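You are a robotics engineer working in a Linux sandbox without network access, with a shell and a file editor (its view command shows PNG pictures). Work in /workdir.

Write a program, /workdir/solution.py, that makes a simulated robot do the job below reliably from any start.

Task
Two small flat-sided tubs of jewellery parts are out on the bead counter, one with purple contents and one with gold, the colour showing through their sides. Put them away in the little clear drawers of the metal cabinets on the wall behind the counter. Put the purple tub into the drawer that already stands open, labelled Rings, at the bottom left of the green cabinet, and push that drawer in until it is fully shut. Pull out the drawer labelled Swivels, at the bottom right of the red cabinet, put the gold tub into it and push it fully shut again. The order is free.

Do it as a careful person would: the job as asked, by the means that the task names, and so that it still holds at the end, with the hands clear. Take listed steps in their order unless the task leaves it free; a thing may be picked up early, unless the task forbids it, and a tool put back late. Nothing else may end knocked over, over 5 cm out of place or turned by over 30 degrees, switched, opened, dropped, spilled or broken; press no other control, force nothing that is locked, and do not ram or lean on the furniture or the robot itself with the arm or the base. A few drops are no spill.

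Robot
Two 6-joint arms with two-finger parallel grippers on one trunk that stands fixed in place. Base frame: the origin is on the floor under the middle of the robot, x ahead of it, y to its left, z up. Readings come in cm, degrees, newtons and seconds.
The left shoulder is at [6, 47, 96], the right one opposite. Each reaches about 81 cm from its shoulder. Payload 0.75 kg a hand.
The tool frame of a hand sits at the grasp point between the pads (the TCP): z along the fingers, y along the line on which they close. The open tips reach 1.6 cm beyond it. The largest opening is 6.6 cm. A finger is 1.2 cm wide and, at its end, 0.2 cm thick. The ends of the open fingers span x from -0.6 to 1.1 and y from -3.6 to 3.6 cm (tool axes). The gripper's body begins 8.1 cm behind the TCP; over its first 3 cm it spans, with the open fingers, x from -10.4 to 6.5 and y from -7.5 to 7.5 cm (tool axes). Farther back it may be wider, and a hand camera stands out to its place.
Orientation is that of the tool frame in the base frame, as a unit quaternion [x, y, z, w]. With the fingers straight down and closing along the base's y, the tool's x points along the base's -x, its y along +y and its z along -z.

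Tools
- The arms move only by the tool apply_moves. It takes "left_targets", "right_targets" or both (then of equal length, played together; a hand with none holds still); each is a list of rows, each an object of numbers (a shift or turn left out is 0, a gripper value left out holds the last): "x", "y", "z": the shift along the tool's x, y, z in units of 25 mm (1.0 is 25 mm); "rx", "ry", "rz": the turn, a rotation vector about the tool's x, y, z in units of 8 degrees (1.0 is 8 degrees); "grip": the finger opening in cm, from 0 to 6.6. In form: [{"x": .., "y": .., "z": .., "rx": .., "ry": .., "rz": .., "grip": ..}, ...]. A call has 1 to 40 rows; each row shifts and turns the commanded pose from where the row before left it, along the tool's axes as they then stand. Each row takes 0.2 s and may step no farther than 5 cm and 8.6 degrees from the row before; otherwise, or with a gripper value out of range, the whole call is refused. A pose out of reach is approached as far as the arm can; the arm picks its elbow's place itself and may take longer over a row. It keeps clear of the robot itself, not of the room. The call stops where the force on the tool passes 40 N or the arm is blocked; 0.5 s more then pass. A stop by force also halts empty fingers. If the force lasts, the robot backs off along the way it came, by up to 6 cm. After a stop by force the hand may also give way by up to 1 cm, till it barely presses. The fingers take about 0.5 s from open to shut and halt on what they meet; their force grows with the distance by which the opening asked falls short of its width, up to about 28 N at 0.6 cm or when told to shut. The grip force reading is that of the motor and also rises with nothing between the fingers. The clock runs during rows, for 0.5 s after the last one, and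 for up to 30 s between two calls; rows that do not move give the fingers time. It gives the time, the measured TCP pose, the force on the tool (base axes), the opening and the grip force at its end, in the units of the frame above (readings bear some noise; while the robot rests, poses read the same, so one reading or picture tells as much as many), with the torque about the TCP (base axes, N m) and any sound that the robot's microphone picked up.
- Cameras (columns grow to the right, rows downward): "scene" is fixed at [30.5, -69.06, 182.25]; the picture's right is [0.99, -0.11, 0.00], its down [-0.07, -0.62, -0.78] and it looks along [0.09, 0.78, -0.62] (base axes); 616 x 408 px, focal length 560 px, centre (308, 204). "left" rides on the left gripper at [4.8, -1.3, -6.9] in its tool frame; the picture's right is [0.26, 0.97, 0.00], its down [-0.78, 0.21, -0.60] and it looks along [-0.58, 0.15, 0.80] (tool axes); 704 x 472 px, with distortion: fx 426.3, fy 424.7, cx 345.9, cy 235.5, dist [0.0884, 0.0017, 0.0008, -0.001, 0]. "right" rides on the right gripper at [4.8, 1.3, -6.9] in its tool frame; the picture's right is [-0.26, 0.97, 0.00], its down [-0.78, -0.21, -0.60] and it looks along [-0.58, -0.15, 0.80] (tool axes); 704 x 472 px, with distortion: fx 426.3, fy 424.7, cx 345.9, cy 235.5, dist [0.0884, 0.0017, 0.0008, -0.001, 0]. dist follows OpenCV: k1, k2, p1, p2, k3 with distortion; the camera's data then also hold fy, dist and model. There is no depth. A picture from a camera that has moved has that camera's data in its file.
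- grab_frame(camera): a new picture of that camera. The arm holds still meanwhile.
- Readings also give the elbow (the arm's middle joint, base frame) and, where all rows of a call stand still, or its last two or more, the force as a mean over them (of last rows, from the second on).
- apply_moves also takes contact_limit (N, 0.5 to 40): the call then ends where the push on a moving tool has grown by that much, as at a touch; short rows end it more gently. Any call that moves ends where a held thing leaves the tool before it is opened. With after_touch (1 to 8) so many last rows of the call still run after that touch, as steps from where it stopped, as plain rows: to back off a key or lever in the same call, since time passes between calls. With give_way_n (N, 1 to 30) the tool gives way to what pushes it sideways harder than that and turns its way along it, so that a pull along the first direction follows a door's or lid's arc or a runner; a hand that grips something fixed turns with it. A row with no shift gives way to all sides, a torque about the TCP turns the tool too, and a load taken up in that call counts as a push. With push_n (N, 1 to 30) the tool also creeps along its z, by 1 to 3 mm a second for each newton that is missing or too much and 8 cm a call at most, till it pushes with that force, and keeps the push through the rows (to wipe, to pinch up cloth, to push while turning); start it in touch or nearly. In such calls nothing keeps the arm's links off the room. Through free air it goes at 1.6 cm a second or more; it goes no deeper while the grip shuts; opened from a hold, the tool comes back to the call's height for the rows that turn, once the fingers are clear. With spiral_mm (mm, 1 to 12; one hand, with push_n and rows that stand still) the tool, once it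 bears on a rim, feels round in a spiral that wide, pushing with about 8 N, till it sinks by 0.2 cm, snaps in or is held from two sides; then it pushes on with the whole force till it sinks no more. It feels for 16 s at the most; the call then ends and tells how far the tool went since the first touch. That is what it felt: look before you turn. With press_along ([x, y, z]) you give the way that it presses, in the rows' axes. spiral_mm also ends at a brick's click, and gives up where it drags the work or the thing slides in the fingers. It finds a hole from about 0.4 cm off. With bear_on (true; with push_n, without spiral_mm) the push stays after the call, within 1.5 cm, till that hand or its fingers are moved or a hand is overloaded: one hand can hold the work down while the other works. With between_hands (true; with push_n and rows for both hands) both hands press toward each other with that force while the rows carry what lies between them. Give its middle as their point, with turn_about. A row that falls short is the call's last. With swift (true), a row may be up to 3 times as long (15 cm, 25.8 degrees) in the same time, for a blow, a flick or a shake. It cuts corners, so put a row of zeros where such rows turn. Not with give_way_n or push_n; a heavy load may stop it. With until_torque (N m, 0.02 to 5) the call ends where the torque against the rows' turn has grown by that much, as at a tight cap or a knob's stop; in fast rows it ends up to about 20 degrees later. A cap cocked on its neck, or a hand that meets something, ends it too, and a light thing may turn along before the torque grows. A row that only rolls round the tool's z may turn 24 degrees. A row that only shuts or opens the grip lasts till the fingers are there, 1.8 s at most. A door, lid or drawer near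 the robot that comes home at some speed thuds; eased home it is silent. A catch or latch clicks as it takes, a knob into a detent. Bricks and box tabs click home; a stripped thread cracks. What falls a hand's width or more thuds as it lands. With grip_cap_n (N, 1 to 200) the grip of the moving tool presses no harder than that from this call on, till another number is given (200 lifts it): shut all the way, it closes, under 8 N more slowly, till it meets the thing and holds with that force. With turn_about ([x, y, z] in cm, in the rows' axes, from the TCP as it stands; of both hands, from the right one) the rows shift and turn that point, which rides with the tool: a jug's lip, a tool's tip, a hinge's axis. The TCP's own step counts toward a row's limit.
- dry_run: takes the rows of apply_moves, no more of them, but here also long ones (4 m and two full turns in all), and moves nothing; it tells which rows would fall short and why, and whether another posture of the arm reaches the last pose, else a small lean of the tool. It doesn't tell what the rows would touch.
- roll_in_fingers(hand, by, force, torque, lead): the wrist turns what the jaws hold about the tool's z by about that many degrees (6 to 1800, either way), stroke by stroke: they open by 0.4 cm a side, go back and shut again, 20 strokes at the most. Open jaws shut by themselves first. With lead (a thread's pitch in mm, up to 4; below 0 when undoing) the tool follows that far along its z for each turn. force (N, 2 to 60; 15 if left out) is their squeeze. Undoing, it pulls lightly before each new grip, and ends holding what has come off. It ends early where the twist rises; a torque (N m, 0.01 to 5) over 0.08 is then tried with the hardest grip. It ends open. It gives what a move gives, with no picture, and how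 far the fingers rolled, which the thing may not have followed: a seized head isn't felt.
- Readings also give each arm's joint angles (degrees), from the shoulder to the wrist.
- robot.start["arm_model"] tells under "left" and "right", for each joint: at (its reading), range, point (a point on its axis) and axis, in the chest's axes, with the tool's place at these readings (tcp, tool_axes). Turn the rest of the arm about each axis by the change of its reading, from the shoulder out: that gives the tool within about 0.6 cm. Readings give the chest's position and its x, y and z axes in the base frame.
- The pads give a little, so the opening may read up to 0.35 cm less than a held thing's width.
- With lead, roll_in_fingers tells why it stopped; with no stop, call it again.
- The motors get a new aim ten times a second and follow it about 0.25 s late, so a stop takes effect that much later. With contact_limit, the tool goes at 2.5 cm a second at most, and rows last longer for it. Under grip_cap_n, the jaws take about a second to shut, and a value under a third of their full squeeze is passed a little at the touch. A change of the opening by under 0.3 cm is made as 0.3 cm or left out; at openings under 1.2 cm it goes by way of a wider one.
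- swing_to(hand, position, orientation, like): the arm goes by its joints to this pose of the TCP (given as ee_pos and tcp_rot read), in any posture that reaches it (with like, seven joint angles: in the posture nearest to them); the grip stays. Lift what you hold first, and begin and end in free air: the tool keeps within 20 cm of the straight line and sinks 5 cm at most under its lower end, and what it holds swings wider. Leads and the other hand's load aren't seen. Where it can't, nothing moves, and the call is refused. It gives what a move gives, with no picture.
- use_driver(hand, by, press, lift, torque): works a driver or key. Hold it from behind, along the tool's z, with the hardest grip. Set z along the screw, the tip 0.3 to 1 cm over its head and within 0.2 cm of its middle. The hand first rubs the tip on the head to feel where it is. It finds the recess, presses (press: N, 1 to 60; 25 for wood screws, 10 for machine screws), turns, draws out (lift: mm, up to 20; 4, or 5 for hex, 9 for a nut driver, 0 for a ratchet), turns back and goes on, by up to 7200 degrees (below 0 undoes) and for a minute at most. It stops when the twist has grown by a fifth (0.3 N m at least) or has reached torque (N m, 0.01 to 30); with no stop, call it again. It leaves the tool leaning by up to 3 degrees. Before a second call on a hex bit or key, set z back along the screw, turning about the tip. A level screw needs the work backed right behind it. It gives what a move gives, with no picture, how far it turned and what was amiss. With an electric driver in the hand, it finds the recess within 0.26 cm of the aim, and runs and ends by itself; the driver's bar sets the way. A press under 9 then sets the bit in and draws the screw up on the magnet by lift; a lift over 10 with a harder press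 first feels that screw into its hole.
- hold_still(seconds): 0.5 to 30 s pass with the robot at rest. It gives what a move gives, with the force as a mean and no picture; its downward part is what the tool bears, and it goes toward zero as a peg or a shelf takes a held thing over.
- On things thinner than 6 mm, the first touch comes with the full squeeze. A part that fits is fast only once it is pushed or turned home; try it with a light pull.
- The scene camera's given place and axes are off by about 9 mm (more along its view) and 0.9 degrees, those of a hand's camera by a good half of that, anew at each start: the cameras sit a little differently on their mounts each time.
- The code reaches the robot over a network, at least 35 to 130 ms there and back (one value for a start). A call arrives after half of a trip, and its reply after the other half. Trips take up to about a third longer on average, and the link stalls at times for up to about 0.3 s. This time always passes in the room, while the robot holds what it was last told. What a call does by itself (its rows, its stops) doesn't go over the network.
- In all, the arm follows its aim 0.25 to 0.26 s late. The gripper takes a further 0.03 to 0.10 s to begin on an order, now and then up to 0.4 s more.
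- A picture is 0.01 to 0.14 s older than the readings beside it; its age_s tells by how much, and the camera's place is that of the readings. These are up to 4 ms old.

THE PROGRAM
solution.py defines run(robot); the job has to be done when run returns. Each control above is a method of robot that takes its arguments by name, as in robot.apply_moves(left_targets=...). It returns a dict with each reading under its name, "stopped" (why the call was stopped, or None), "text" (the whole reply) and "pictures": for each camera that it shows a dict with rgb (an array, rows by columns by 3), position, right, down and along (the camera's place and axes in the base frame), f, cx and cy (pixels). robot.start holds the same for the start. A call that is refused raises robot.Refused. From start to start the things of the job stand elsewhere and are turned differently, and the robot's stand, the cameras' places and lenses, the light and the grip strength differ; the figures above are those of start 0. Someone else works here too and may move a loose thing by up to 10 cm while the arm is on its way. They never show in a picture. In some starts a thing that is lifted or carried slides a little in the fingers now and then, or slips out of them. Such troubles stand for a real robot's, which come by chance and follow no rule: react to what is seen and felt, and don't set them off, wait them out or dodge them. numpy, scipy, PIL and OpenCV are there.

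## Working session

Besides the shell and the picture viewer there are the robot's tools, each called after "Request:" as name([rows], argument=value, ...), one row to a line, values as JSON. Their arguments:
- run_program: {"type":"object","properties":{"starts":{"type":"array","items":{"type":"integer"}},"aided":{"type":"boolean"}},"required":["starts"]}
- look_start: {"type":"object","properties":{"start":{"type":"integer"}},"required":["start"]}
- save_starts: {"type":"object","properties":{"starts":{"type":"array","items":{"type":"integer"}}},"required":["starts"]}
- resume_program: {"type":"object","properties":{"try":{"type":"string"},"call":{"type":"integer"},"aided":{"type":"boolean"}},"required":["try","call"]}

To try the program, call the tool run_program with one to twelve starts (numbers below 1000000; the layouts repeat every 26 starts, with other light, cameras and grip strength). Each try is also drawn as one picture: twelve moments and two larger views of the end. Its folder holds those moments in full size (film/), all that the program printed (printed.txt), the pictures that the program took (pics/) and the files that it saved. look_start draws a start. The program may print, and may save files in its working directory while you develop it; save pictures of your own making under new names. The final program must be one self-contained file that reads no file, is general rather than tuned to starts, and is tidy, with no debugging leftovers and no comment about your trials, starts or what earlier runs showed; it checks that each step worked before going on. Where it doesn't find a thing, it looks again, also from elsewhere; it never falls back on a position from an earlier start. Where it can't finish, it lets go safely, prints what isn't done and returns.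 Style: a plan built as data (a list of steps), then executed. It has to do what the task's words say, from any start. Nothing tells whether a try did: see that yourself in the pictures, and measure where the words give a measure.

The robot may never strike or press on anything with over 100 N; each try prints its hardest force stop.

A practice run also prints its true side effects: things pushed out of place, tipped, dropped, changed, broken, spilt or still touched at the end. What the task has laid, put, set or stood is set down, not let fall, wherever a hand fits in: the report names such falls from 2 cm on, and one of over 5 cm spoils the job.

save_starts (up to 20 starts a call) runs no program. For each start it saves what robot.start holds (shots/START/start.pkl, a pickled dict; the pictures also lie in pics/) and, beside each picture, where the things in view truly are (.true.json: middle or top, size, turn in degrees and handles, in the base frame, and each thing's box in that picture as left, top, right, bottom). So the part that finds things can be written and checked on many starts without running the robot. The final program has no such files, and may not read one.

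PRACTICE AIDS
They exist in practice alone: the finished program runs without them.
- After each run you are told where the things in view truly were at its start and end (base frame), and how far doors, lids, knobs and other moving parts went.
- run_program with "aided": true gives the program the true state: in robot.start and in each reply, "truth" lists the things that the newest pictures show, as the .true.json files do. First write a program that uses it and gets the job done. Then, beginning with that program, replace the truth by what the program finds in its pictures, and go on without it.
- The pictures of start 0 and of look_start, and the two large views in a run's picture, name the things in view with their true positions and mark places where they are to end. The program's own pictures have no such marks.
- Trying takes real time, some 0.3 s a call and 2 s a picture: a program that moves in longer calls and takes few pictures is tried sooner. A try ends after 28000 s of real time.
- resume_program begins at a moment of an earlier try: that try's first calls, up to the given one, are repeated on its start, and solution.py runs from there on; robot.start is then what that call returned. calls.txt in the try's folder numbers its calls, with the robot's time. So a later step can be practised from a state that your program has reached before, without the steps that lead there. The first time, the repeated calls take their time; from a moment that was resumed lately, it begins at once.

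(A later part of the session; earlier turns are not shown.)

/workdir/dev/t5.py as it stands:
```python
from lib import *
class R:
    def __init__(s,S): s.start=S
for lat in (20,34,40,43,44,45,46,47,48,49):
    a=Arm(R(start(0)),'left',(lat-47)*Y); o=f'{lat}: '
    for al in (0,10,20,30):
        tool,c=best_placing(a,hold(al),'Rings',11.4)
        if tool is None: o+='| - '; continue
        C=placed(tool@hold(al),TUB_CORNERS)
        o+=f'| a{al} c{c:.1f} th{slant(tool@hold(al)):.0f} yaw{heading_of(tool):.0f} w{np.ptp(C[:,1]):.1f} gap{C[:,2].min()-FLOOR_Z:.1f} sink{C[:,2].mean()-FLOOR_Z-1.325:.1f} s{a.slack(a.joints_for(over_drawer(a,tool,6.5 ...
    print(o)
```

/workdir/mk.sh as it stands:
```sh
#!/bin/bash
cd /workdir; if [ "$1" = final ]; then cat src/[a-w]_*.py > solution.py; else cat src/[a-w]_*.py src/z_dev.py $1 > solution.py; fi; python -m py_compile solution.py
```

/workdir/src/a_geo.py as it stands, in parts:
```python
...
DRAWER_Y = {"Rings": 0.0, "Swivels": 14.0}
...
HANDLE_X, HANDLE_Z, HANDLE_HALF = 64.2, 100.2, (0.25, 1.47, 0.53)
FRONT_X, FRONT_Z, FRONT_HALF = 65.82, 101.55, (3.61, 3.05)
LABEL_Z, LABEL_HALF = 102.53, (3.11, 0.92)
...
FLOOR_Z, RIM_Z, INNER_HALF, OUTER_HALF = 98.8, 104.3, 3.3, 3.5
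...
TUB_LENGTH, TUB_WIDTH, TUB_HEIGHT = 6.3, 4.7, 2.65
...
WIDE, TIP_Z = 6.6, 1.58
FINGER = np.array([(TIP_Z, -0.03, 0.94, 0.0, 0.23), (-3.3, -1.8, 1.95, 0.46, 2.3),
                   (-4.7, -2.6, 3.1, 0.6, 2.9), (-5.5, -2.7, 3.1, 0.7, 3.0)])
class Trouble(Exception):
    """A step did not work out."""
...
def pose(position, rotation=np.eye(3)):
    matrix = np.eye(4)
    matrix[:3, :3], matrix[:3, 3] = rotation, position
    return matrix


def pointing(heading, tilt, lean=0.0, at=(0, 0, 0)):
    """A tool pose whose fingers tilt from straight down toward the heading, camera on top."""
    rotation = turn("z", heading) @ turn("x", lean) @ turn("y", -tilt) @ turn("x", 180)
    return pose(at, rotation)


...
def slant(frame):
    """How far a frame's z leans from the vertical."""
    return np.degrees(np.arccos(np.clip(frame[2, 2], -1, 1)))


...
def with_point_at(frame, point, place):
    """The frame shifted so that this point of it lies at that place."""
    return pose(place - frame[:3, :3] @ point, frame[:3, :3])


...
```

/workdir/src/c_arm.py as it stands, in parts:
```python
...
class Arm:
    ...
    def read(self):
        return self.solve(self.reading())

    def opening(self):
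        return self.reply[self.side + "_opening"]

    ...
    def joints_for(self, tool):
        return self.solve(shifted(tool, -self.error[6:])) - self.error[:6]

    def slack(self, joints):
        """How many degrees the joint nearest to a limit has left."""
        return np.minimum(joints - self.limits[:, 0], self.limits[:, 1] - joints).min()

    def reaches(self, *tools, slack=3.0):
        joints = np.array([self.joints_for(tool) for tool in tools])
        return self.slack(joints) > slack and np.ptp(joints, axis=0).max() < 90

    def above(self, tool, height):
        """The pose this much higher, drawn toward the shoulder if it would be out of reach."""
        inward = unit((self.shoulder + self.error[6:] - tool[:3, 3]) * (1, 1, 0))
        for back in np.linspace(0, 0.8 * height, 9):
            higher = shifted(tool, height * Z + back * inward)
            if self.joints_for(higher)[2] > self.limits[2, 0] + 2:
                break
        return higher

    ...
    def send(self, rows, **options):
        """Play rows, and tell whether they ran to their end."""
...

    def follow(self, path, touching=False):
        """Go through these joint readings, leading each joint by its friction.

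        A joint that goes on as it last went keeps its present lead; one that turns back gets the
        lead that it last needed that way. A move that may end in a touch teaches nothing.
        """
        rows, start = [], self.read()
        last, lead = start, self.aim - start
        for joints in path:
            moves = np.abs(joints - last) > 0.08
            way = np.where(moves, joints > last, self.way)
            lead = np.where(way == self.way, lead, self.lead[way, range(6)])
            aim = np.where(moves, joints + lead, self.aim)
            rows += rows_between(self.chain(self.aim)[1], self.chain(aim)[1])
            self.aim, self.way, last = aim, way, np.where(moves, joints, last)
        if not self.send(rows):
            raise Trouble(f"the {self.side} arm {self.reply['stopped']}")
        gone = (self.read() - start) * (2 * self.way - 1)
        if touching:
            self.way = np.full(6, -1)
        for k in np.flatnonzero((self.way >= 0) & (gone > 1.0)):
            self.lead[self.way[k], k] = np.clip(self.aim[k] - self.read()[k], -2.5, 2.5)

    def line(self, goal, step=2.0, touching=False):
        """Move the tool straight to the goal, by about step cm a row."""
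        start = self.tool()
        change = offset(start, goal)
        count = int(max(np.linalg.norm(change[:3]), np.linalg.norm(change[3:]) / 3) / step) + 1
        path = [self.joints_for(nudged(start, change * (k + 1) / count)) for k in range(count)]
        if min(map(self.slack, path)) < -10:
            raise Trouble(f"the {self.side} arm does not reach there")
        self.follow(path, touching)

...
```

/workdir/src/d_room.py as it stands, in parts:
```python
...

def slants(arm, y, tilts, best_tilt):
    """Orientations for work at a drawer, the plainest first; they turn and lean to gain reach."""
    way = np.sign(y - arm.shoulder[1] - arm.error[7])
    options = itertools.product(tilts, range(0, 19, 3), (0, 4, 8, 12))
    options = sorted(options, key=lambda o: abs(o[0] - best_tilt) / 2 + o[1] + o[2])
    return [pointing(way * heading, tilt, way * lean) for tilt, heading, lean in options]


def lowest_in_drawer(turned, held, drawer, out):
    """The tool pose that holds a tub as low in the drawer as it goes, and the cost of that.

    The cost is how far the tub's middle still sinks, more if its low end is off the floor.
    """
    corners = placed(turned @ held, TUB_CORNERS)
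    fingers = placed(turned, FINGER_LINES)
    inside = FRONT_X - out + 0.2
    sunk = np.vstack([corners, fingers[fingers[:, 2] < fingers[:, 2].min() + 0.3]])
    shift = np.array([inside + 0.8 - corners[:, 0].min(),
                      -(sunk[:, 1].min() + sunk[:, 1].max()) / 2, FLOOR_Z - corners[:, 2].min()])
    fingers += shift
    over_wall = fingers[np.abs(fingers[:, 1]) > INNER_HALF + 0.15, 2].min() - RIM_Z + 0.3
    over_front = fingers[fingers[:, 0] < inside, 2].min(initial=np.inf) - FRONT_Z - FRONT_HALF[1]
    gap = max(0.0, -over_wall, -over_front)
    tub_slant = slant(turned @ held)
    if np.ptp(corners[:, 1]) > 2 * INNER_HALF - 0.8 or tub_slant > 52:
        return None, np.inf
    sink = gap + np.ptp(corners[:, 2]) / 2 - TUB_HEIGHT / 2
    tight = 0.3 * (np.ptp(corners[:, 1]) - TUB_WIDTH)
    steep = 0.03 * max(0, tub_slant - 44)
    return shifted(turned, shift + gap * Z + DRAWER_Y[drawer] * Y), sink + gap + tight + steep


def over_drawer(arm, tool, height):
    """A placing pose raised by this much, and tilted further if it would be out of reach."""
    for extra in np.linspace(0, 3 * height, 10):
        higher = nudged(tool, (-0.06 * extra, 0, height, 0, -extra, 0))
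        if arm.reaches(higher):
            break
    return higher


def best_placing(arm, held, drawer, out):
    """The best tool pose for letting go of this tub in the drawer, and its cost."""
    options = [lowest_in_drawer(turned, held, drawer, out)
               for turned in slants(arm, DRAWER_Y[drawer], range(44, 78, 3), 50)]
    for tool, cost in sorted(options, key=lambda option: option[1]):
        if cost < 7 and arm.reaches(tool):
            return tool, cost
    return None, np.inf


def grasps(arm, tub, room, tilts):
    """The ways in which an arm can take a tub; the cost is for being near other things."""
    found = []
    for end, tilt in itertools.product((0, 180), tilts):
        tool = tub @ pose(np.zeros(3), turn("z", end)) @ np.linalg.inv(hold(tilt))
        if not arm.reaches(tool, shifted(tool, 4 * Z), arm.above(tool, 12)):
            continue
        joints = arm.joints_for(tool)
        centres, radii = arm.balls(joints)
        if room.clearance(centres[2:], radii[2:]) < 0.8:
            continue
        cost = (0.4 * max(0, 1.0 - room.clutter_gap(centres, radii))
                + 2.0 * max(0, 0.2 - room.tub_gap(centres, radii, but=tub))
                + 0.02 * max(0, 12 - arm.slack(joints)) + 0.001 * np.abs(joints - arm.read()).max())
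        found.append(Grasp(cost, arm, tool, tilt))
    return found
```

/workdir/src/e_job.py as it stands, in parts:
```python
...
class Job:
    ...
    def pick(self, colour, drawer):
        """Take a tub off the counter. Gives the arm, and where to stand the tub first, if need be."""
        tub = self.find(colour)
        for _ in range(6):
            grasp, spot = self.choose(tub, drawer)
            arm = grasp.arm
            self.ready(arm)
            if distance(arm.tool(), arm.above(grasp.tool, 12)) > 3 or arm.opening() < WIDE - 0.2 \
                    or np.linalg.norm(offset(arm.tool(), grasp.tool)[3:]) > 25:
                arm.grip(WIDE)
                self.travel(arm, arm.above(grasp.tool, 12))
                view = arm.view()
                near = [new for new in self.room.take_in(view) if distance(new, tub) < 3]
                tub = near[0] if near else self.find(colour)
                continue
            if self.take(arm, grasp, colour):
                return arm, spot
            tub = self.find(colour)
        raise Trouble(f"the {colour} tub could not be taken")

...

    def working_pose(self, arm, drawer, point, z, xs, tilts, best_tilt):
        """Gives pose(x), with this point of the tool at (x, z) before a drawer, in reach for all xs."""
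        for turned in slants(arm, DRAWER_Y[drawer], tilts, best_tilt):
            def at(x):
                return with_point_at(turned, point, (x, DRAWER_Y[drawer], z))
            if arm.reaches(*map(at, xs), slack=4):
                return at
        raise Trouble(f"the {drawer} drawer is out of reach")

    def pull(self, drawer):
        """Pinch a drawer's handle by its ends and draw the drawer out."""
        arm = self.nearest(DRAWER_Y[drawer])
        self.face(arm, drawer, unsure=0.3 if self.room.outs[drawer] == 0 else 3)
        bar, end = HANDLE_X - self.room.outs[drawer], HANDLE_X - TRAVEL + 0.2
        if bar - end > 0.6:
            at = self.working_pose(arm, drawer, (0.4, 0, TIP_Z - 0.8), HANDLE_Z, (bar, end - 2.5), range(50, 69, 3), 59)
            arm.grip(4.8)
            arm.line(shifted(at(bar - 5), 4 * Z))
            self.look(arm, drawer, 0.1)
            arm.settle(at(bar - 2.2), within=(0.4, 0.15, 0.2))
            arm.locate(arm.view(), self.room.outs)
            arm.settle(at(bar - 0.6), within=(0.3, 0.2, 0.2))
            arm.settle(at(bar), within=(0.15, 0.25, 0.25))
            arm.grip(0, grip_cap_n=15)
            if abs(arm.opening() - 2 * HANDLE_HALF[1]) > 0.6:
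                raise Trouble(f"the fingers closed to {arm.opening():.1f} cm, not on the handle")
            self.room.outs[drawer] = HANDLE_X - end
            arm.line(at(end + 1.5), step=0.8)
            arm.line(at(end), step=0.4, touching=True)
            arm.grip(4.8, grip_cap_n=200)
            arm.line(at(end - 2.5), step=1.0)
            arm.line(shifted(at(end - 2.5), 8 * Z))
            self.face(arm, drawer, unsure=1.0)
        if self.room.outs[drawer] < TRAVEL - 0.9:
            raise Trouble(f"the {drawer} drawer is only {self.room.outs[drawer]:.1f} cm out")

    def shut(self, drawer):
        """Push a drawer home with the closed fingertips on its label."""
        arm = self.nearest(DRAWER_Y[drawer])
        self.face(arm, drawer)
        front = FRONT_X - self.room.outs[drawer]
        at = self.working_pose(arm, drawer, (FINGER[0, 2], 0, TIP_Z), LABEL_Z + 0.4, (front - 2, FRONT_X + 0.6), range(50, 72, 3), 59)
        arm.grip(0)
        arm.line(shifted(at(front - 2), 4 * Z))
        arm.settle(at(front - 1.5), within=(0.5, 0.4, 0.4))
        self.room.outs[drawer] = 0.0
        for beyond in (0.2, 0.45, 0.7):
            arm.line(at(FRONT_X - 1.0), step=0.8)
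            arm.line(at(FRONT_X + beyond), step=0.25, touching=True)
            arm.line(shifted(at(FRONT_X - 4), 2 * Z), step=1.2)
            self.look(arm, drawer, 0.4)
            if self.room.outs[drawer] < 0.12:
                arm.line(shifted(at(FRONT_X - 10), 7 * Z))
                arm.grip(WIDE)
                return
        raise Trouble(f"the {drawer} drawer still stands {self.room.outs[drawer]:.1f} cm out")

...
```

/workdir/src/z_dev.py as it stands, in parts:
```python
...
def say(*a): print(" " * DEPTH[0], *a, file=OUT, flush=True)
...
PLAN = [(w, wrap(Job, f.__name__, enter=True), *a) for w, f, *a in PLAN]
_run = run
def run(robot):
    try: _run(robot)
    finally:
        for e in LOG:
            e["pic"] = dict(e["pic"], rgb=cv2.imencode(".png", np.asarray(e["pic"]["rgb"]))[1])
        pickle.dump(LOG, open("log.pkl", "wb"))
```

```bash
cd /workdir/src; grep -n "locate" ../runs/010_start9/dev.txt | sed -n 6,11p | cut -c1-120; python - <<'E'
s=open('c_arm.py').read()
s=s.replace('''    def follow(self, path, touching=False):''','''    def follow(self, path, touching=False, resumes=2):''')
s=s.replace('''        if not self.send(rows):
            raise Trouble(f"the {self.side} arm {self.reply['stopped']}")
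''','''        if not self.send(rows):
            return self.resume(path, touching, resumes)
''')
s=s.replace('''    def line(self, goal, step=2.0, touching=False):''','''    def resume(self, path, touching, resumes):
        """Deal with a stop. A stretched arm's own friction can read as a force that stops it."""
        why = self.reply["stopped"]
        if self.held is not None and self.opening() < TUB_WIDTH - 0.6:
            raise Trouble("the tub slipped out of the fingers")
        if "force" in why and touching:
            return
        if "force" not in why or not resumes or self.read()[2] > self.limits[2, 0] + 35:
            raise Trouble(f"the {self.side} arm {why}")
        nearest = np.linalg.norm(np.array(path) - self.read(), axis=1).argmin()
        self.follow(path[nearest:], touching, resumes - 1)

    def line(self, goal, step=2.0, touching=False):''')
s=s.replace('''    def above(self, tool, height):''','''    def strain(self, tool):
        """From 0 with a well bent elbow to 1 with the arm at full stretch."""
        return np.clip(1 - (self.joints_for(tool)[2] - self.limits[2, 0]) / 25, 0, 1) ** 2

    def above(self, tool, height):''')
open('c_arm.py','w').write(s)
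s=open('d_room.py').read()
s=s.replace('''    for tool, cost in sorted(options, key=lambda option: option[1]):
        if cost < 7 and arm.reaches(tool):
            return tool, cost
    return None, np.inf
''','''    options = [(tool, cost + 1.5 * arm.strain(tool)) for tool, cost in options if cost < 7 and arm.reaches(tool)]
    return min(options, key=lambda option: option[1], default=(None, np.inf))
''')
s=s.replace('''        if arm.reaches(higher):
            break''','''        if arm.strain(higher) < max(0.2, arm.strain(tool) + 0.05):
            break''')
s=s.replace("over_wall = fingers[np.abs(fingers[:, 1]) > INNER_HALF + 0.15, 2].min() - RIM_Z + 0.3","over_wall = fingers[np.abs(fingers[:, 1]) > INNER_HALF + 0.15, 2].min() - RIM_Z + 0.4")
s=s.replace("+ 0.02 * max(0, 12 - arm.slack(joints))","+ 0.02 * max(0, 12 - arm.slack(joints)) + 0.4 * arm.strain(tool)")
s=s.replace('''def slants(arm, y, tilts, best_tilt):
    """Orientations for work at a drawer, the plainest first; they turn and lean to gain reach."""
    way = np.sign(y - arm.shoulder[1] - arm.error[7])
    options = itertools.product(tilts, range(0, 19, 3), (0, 4, 8, 12))
    options = sorted(options, key=lambda o: abs(o[0] - best_tilt) / 2 + o[1] + o[2])
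    return [pointing(way * heading, tilt, way * lean) for tilt, heading, lean in options]
''','''def slants(arm, y, tilts):
    """Orientations for work at a drawer, which turn and lean to gain reach, and how skew each is."""
    way = np.sign(y - arm.shoulder[1] - arm.error[7])
    return [(pointing(way * heading, tilt, way * lean), heading + lean)
            for tilt, heading, lean in itertools.product(tilts, range(0, 19, 3), (0, 4, 8, 12))]
''')
s=s.replace("for turned in slants(arm, DRAWER_Y[drawer], range(44, 78, 3), 50)]","for turned, _ in slants(arm, DRAWER_Y[drawer], range(47, 78, 3))]")
s=s.replace('''def grasps(arm, tub''','''def runway(arm, drawer, point, z, xs, skew_cost):
    """Gives pose(x), with this point of the tool at (x, z) before a drawer, in reach at all xs."""
    options = []
    for turned, skew in slants(arm, DRAWER_Y[drawer], range(50, 69, 3)):
        ends = [with_point_at(turned, point, (x, DRAWER_Y[drawer], z)) for x in xs]
        if arm.reaches(*ends):
            cost = max(map(arm.strain, ends)) + skew_cost * skew + 0.004 * abs(slant(turned) - 121)
            options.append((cost, turned))
    if not options:
        raise Trouble(f"the {drawer} drawer is out of reach")
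    turned = min(options, key=lambda option: option[0])[1]
    return lambda x: with_point_at(turned, point, (x, DRAWER_Y[drawer], z))


def grasps(arm, tub''')
open('d_room.py','w').write(s)
s=open('e_job.py').read()
i=s.index('    def working_pose'); j=s.index('    def pull')
s=s[:i]+s[j:]
s=s.replace("at = self.working_pose(arm, drawer, (0.4, 0, TIP_Z - 0.8), HANDLE_Z, (bar, end - 2.5), range(50, 69, 3), 59)","at = runway(arm, drawer, (0.4, 0, TIP_Z - 0.8), HANDLE_Z, (bar, end - 2.5), skew_cost=0.03)")
s=s.replace("at = self.working_pose(arm, drawer, (FINGER[0, 2], 0, TIP_Z), LABEL_Z + 0.4, (front - 2, FRONT_X + 0.6), range(50, 72, 3), 59)","at = runway(arm, drawer, (FINGER[0, 2], 0, TIP_Z), LABEL_Z + 0.4, (front - 2, FRONT_X + 0.6), skew_cost=0.005)")
s=s.replace("for _ in range(6):\n            grasp, spot","for _ in range(8):\n            grasp, spot")
open('e_job.py','w').write(s)
s=open('z_dev.py').read()
s=s.replace('''_run = run
def run(robot):
    try: _run(robot)''','''_run = run
class Spy:
    def __init__(s, r): s.r = r; s.start = r.start; s.Refused = r.Refused; s.yr = None; s.last = {}
    def grab_frame(s, **k):
        g = s.r.grab_frame(**k)
        for t in g.get("truth", []):
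            if t["name"] == "rings drawer": s.yr = t["centre"][1]
        for t in g.get("truth", []):
            if s.yr is not None and t["name"].split()[0] in ("rings", "swivels") and "compart" not in t["name"]:
                o = f"{t['now']}" if "now" in t else f"{np.array(t['centre']) - s.yr * Y} yaw {t['yaw']} tilt {t.get('tilt')}"
                if s.last.get(t["name"]) != o: say("   TRUE", t["name"], o)
                s.last[t["name"]] = o
        return g
    def apply_moves(s, **k):
        r = s.r.apply_moves(**k)
        if r["stopped"]: say("STOP", r["stopped"][:150], r["left_wrist_force"], r["right_wrist_force"])
        for l in r["text"].splitlines():
            if not l.startswith(("t:", "left", "right", "chest", "stopped")): say("TEXT", l[:200])
        return r
def run(robot):
    try: _run(Spy(robot))''')
open('z_dev.py','w').write(s)
E
../mk.sh; cd ../dev; python t5.py | cut -c1-200 | sed -n 1,7p
```

```text
29:  #11 t64 locate Rings 11.48 n481 0.71 corr [ 0.02 -0.01 -0.02 -0.1   0.06  0.03]
33:  #12 t76 locate Rings 0.15 n159 0.67 corr [-0.11  0.   -0.12 -0.1   0.35 -0.15]
38:  #13 t87 locate Rings 0.0 n502 0.75 corr [ 0.05  0.11  0.11 -0.02 -0.41  0.12]
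41:  #14 t99 locate Rings 0.01 n165 0.65 corr [-0.02 -0.04 -0.08 -0.07  0.15 -0.04]
43:  #15 t104 locate Swivels 0.01 n507 0.77 corr [-0.    0.03 -0.09 -0.   -0.27 -0.17]
45:  #16 t108 locate Swivels 0.0 n133 0.68 corr [-0.03 -0.09 -0.03 -0.    0.12 -0.07]
20: | a0 c2.0 th47 yaw0 w4.7 gap0.0 sink1.9 s32 | a10 c2.1 th43 yaw0 w4.7 gap0.2 sink1.9 s31 | a20 c2.8 th42 yaw0 w4.7 gap0.5 sink2.3 s22 | a30 c3.5 th38 yaw0 w4.7 gap0.9 sink2.6 s19 
34: | a0 c2.0 th47 yaw0 w4.7 gap0.0 sink1.9 s17 | a10 c2.1 th43 yaw0 w4.7 gap0.2 sink1.9 s27 | a20 c2.8 th42 yaw0 w4.7 gap0.5 sink2.3 s38 | a30 c3.5 th38 yaw0 w4.7 gap0.9 sink2.6 s35 
40: | a0 c2.3 th50 yaw-3 w5.0 gap0.0 sink1.9 s18 | a10 c2.2 th46 yaw0 w4.7 gap0.1 sink2.0 s16 | a20 c2.8 th42 yaw0 w4.7 gap0.5 sink2.3 s17 | a30 c3.5 th38 yaw0 w4.7 gap0.9 sink2.6 s24 
43: | a0 c2.7 th50 yaw-3 w5.4 gap0.0 sink2.2 s18 | a10 c2.5 th46 yaw3 w5.0 gap0.1 sink2.1 s14 | a20 c2.9 th42 yaw0 w4.7 gap0.5 sink2.3 s16 | a30 c3.5 th38 yaw0 w4.7 gap0.9 sink2.6 s17 
44: | a0 c2.9 th50 yaw-3 w5.4 gap0.0 sink2.2 s17 | a10 c2.6 th49 yaw1 w5.1 gap0.1 sink2.2 s18 | a20 c3.1 th42 yaw4 w5.0 gap0.5 sink2.4 s15 | a30 c3.6 th38 yaw0 w4.7 gap0.9 sink2.6 s15 
45: | a0 c3.2 th50 yaw-6 w5.6 gap0.0 sink2.3 s15 | a10 c2.7 th49 yaw-2 w5.4 gap0.1 sink2.2 s16 | a20 c3.2 th42 yaw-2 w5.5 gap0.5 sink2.4 s14 | a30 c3.7 th41 yaw0 w4.7 gap0.9 sink2.7 s16 
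46: | a0 c3.6 th51 yaw-1 w5.4 gap0.1 sink2.5 s12 | a10 c2.9 th49 yaw-5 w5.7 gap0.1 sink2.2 s15 | a20 c3.4 th42 yaw-5 w5.8 gap0.5 sink2.4 s16 | a30 c3.9 th41 yaw0 w4.7 gap0.9 sink2.7 s13 
```

Request:
run_program(starts=[21,24,14,4], aided=true)

```text
start 21: the program ran to its end; ended at 19 s after 5 calls; force stops 0; side effects: none; picture: runs/011_start21/film.png
truly, at the start (base frame, cm): rings tub middle [40.5, -2.1, 87.4], turned 122.0 degrees; rings compartment top [59.6, 2.2, 98.8], turned -90.0 degrees; rings drawer middle [61.4, 2.2, 100.4], slid to 11.5 (shut 0.0, open 11.5); swivels drawer middle [72.9, 16.2, 100.4], slid to 0.0 (shut 0.0, open 11.5); swivels tub middle [34.8, 9.6, 87.4], turned -44.0 degrees; swivels compartment top [71.1, 16.2, 98.8], turned -90.0 degrees; kettle lid middle [41.1, -28.5, 107.5], turned to -0.0 degrees (shut 0.0, open 82.0); kettle middle [41.0, -31.3, 97.4], turned -90.0 degrees; kettle switch middle [31.3, -33.7, 89.8], turned to 0.0 degrees (shut 0.0, open 14.0); portion cup middle [46.9, 34.0, 89.3], turned 0.0 degrees; sequin spoon middle [46.9, 44.0, 86.7], turned 0.0 degrees; sequin bowl middle [48.9, 58.0, 88.8], turned 0.0 degrees; kettle base middle [41.0, -28.2, 87.1], turned -90.0 degrees; spare jar cap middle [38.0, 76.0, 94.1], turned -90.0 degrees; portion cup middle [46.9, 25.0, 89.3], turned 0.0 degrees; spare jar middle [38.0, 76.0, 90.2], turned -90.0 degrees
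truly, at the end (base frame, cm): rings tub middle [40.5, -2.1, 87.4], turned 122.0 degrees; rings compartment top [59.6, 2.2, 98.8], turned -90.0 degrees; rings drawer middle [61.4, 2.2, 100.4], slid to 11.5 (shut 0.0, open 11.5); swivels drawer middle [72.9, 16.2, 100.4], slid to 0.0 (shut 0.0, open 11.5); swivels tub middle [34.8, 9.6, 87.4], turned -44.0 degrees; swivels compartment top [71.1, 16.2, 98.8], turned -90.0 degrees; kettle lid middle [41.1, -28.5, 107.5], turned to -0.0 degrees (shut 0.0, open 82.0); kettle middle [41.0, -31.3, 97.4], turned -90.0 degrees; kettle switch middle [31.3, -33.7, 89.8], turned to 0.0 degrees (shut 0.0, open 14.0); portion cup middle [46.9, 34.0, 89.3], turned 0.0 degrees; sequin spoon middle [46.9, 44.0, 86.7], turned 0.0 degrees; sequin bowl middle [48.9, 58.0, 88.8], turned 0.0 degrees; kettle base middle [41.0, -28.2, 87.1], turned -90.0 degrees; spare jar cap middle [38.0, 76.0, 94.1], turned -90.0 degrees; portion cup middle [46.9, 25.0, 89.3], turned 0.0 degrees; spare jar middle [38.0, 76.0, 90.2], turned -90.0 degrees
truly, parts that move: rings drawer slides from 0 (shut) to 115 (open) mm: 115 at the start, 115 to 115 on the way, 115 at the end; swivels drawer slides from 0 (shut) to 115 (open) mm: 0 at the start, 0 to 0 on the way, 0 at the end; kettle lid turns from 0 (shut) to 82 (open) degrees: -0 at the start, -0 to -0 on the way, -0 at the end; kettle switch turns from 0 (shut) to 14 (open) degrees: 0 at the start, 0 to 0 on the way, 0 at the end
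Trying to put the purple tub into the Rings drawer: the tub is out of reach.
Trying to put the purple tub into the Rings drawer: the tub is out of reach.
Trying to put the purple tub into the Rings drawer: the tub is out of reach.
Trying to put the purple tub into the Rings drawer: the tub is out of reach.
Not done: put the purple tub into the Rings drawer; shut the Rings drawer; pull out the Swivels drawer; put the gold tub into the Swivels drawer; shut the Swivels drawer; take the hands clear.

start 24: the program ran to its end; ended at 221 s after 128 calls; force stops 0; side effects: none; picture: runs/011_start24/film.png
truly, at the start (base frame, cm): rings tub middle [36.6, -18.8, 87.4], turned -92.0 degrees; rings compartment top [59.6, -12.8, 98.8], turned -90.0 degrees; rings drawer middle [61.4, -12.8, 100.4], slid to 11.5 (shut 0.0, open 11.5); swivels drawer middle [72.9, 1.2, 100.4], slid to 0.0 (shut 0.0, open 11.5); swivels tub middle [39.1, -10.9, 87.4], turned 178.0 degrees; kettle lid middle [41.1, -43.5, 107.5], turned to -0.0 degrees (shut 0.0, open 82.0); kettle middle [41.0, -46.3, 97.4], turned -90.0 degrees; kettle switch middle [31.3, -48.7, 89.8], turned to 0.0 degrees (shut 0.0, open 14.0); spare jar cap middle [38.0, 61.0, 94.1], turned -90.0 degrees; sequin bowl middle [42.4, 43.0, 88.8], turned 0.0 degrees; spare jar middle [38.0, 61.0, 90.2], turned -90.0 degrees; kettle base middle [41.0, -43.2, 87.1], turned -90.0 degrees; glass gravel jar cap middle [38.0, 73.0, 94.1], turned -90.0 degrees; sequin spoon middle [40.4, 29.0, 86.7], turned 0.0 degrees; glass gravel jar middle [38.0, 73.0, 90.2], turned -90.0 degrees; frames tub middle [70.1, -45.6, 113.5], turned -94.0 degrees
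truly, at the end (base frame, cm): rings tub middle [70.3, -12.9, 100.3], turned 96.0 degrees; rings drawer middle [72.9, -12.8, 100.4], slid to -0.0 (shut 0.0, open 11.5); swivels drawer middle [72.8, 1.2, 100.4], slid to 0.05 (shut 0.0, open 11.5); swivels tub middle [71.7, 0.8, 100.3], turned 91.0 degrees; kettle lid middle [41.1, -43.5, 107.5], turned to -0.0 degrees (shut 0.0, open 82.0); kettle middle [41.0, -46.3, 97.4], turned -90.0 degrees; kettle switch middle [31.3, -48.7, 89.8], turned to 0.0 degrees (shut 0.0, open 14.0); kettle base middle [41.0, -43.2, 87.1], turned -90.0 degrees; berries tub middle [70.1, -45.6, 120.1], turned -87.0 degrees; wings tub middle [70.1, -45.6, 126.7], turned -92.0 degrees; frames tub middle [70.1, -45.6, 113.5], turned -94.0 degrees; fins tub middle [70.1, -53.8, 126.7], turned -92.0 degrees; flowers tub middle [70.1, -37.4, 120.1], turned -90.0 degrees; seals tub middle [70.1, -53.8, 113.5], turned -87.0 degrees; paws tub middle [70.1, -37.4, 126.7], turned -91.0 degrees; arrows tub middle [70.1, -37.4, 113.5], turned -87.0 degrees
truly, parts that move: rings drawer slides from 0 (shut) to 115 (open) mm: 115 at the start, -0 to 115 on the way, -0 at the end; swivels drawer slides from 0 (shut) to 115 (open) mm: 0 at the start, 0 to 114.2 on the way, 0.5 at the end; kettle lid turns from 0 (shut) to 82 (open) degrees: -0 at the start, -0 to -0 on the way, -0 at the end; kettle switch turns from 0 (shut) to 14 (open) degrees: 0 at the start, 0 to 0 on the way, 0 at the end; snow drawer slides from 0 (shut) to 115 (open) mm: -0 at the start, -0 to -0 on the way, -0 at the end; wax drawer slides from 0 (shut) to 115 (open) mm: 0 at the start, 0 to 0 on the way, 0 at the end; crowns drawer slides from 0 (shut) to 115 (open) mm: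 0 at the start, 0 to 0 on the way, 0 at the end; suns drawer slides from 0 (shut) to 115 (open) mm: 0 at the start, 0 to 0 on the way, 0 at the end
Both tubs are put away and both drawers are shut.

start 14: the program ran to its end; ended at 184 s after 118 calls; force stops 0; side effects: none; picture: runs/011_start14/film.png
truly, at the start (base frame, cm): rings tub middle [33.9, -23.5, 87.4], turned 43.0 degrees; rings compartment top [59.6, -22.8, 98.8], turned -90.0 degrees; rings drawer middle [61.4, -22.8, 100.4], slid to 11.5 (shut 0.0, open 11.5); swivels drawer middle [72.9, -8.8, 100.4], slid to 0.0 (shut 0.0, open 11.5); swivels tub middle [40.1, -15.4, 87.4], turned -83.0 degrees; swivels compartment top [71.1, -8.8, 98.8], turned -90.0 degrees; kettle lid middle [41.1, -53.5, 107.5], turned to -0.0 degrees (shut 0.0, open 82.0); spare jar cap middle [38.0, 51.0, 94.1], turned -90.0 degrees; kettle middle [41.0, -56.3, 97.4], turned -90.0 degrees; glass gravel jar cap middle [38.0, 63.0, 94.1], turned -90.0 degrees; spare jar middle [38.0, 51.0, 90.2], turned -90.0 degrees; kettle switch middle [31.3, -58.7, 89.8], turned to 0.0 degrees (shut 0.0, open 14.0); kettle base middle [41.0, -53.2, 87.1], turned -90.0 degrees; glass gravel jar middle [38.0, 63.0, 90.2], turned -90.0 degrees; measuring jug middle [51.5, 65.0, 93.2], turned 0.0 degrees; bead jar cap middle [38.0, 75.0, 94.1], turned -90.0 degrees
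truly, at the end (base frame, cm): rings tub middle [70.5, -22.6, 100.3], turned 87.0 degrees; rings compartment top [71.1, -22.8, 98.8], turned -90.0 degrees; rings drawer middle [72.9, -22.8, 100.4], slid to -0.0 (shut 0.0, open 11.5); swivels drawer middle [72.9, -8.8, 100.4], slid to -0.0 (shut 0.0, open 11.5); swivels tub middle [70.9, -8.9, 100.3], turned -93.0 degrees; swivels compartment top [71.1, -8.8, 98.8], turned -90.0 degrees; kettle lid middle [41.1, -53.5, 107.5], turned to -0.0 degrees (shut 0.0, open 82.0); spare jar cap middle [38.0, 51.0, 94.1], turned -90.0 degrees; glass gravel jar cap middle [38.0, 63.0, 94.1], turned -90.0 degrees; spare jar middle [38.0, 51.0, 90.2], turned -90.0 degrees; kettle middle [41.0, -56.3, 97.4], turned -90.0 degrees; glass gravel jar middle [38.0, 63.0, 90.2], turned -90.0 degrees; measuring jug middle [51.5, 65.0, 93.2], turned 0.0 degrees; bead jar cap middle [38.0, 75.0, 94.1], turned -90.0 degrees; kettle base middle [41.0, -53.2, 87.1], turned -90.0 degrees; sequin bowl middle [49.6, 33.0, 88.8], turned 0.0 degrees
truly, parts that move: rings drawer slides from 0 (shut) to 115 (open) mm: 115 at the start, -0 to 115 on the way, -0 at the end; swivels drawer slides from 0 (shut) to 115 (open) mm: 0 at the start, 0 to 115 on the way, -0 at the end; kettle lid turns from 0 (shut) to 82 (open) degrees: -0 at the start, -0 to -0 on the way, -0 at the end; kettle switch turns from 0 (shut) to 14 (open) degrees: 0 at the start, 0 to 0 on the way, 0 at the end; snow drawer slides from 0 (shut) to 115 (open) mm: -0 at the start, -0 to -0 on the way, -0 at the end; wax drawer slides from 0 (shut) to 115 (open) mm: 0 at the start, 0 to 0 on the way, 0 at the end; crowns drawer slides from 0 (shut) to 115 (open) mm: 0 at the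 start, 0 to 0 on the way, 0 at the end; suns drawer slides from 0 (shut) to 115 (open) mm: 0 at the start, 0 to 0 on the way, 0 at the end
Both tubs are put away and both drawers are shut.

start 4: the program ran to its end; ended at 197 s after 119 calls; force stops 1, the hardest at 40 N; side effects: none; picture: runs/011_start4/film.png
truly, at the start (base frame, cm): rings tub middle [28.2, 2.2, 87.4], turned -174.0 degrees; rings compartment top [59.6, -2.8, 98.8], turned -90.0 degrees; rings drawer middle [61.4, -2.8, 100.4], slid to 11.5 (shut 0.0, open 11.5); swivels drawer middle [72.9, 11.2, 100.4], slid to 0.0 (shut 0.0, open 11.5); swivels tub middle [38.0, 14.3, 87.4], turned 72.0 degrees; kettle lid middle [41.1, -33.5, 107.5], turned to -0.0 degrees (shut 0.0, open 82.0); kettle middle [41.0, -36.3, 97.4], turned -90.0 degrees; kettle switch middle [31.3, -38.7, 89.8], turned to 0.0 degrees (shut 0.0, open 14.0); sequin bowl middle [38.0, 57.4, 88.8], turned 0.0 degrees; sequin spoon middle [36.0, 43.4, 86.7], turned 0.0 degrees; portion cup middle [36.0, 33.4, 89.3], turned 0.0 degrees; spare jar cap middle [38.0, 71.0, 94.1], turned -90.0 degrees; kettle base middle [41.0, -33.2, 87.1], turned -90.0 degrees; portion cup middle [36.0, 24.4, 89.3], turned 0.0 degrees; spare jar middle [38.0, 71.0, 90.2], turned -90.0 degrees; seals tub middle [70.1, -43.8, 113.5], turned -87.0 degrees
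truly, at the end (base frame, cm): rings tub middle [71.1, -2.3, 100.3], turned -81.0 degrees; rings drawer middle [72.9, -2.8, 100.4], slid to -0.0 (shut 0.0, open 11.5); swivels drawer middle [72.9, 11.2, 100.4], slid to -0.0 (shut 0.0, open 11.5); swivels tub middle [71.1, 11.3, 100.3], turned 90.0 degrees; kettle lid middle [41.1, -33.5, 107.5], turned to -0.0 degrees (shut 0.0, open 82.0); kettle middle [41.0, -36.3, 97.4], turned -90.0 degrees; kettle switch middle [31.3, -38.7, 89.8], turned to 0.0 degrees (shut 0.0, open 14.0); sequin bowl middle [38.0, 57.4, 88.8], turned 0.0 degrees; sequin spoon middle [36.0, 43.4, 86.7], turned 0.0 degrees; portion cup middle [36.0, 33.4, 89.3], turned 0.0 degrees; spare jar cap middle [38.0, 71.0, 94.1], turned -90.0 degrees; moons tub middle [70.1, 52.2, 120.1], turned -93.0 degrees; tacks tub middle [70.1, 44.0, 126.7], turned -92.0 degrees; fins tub middle [70.1, -43.8, 126.7], turned -92.0 degrees; washers tub middle [70.1, 52.2, 126.7], turned -91.0 degrees; kettle base middle [41.0, -33.2, 87.1], turned -90.0 degrees
truly, parts that move: rings drawer slides from 0 (shut) to 115 (open) mm: 115 at the start, -0 to 115 on the way, -0 at the end; swivels drawer slides from 0 (shut) to 115 (open) mm: 0 at the start, 0 to 115 on the way, -0 at the end; kettle lid turns from 0 (shut) to 82 (open) degrees: -0 at the start, -0 to -0 on the way, -0 at the end; kettle switch turns from 0 (shut) to 14 (open) degrees: 0 at the start, 0 to 0 on the way, 0 at the end; snow drawer slides from 0 (shut) to 115 (open) mm: -0 at the start, -0 to -0 on the way, -0 at the end; wax drawer slides from 0 (shut) to 115 (open) mm: 0 at the start, 0 to 0 on the way, 0 at the end; crowns drawer slides from 0 (shut) to 115 (open) mm: 0 at the start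, 0 to 0 on the way, 0 at the end; suns drawer slides from 0 (shut) to 115 (open) mm: 0 at the start, 0 to 0 on the way, 0 at the end
Trying to put the gold tub into the Swivels drawer: the tub slipped out of the fingers.
Both tubs are put away and both drawers are shut.
```

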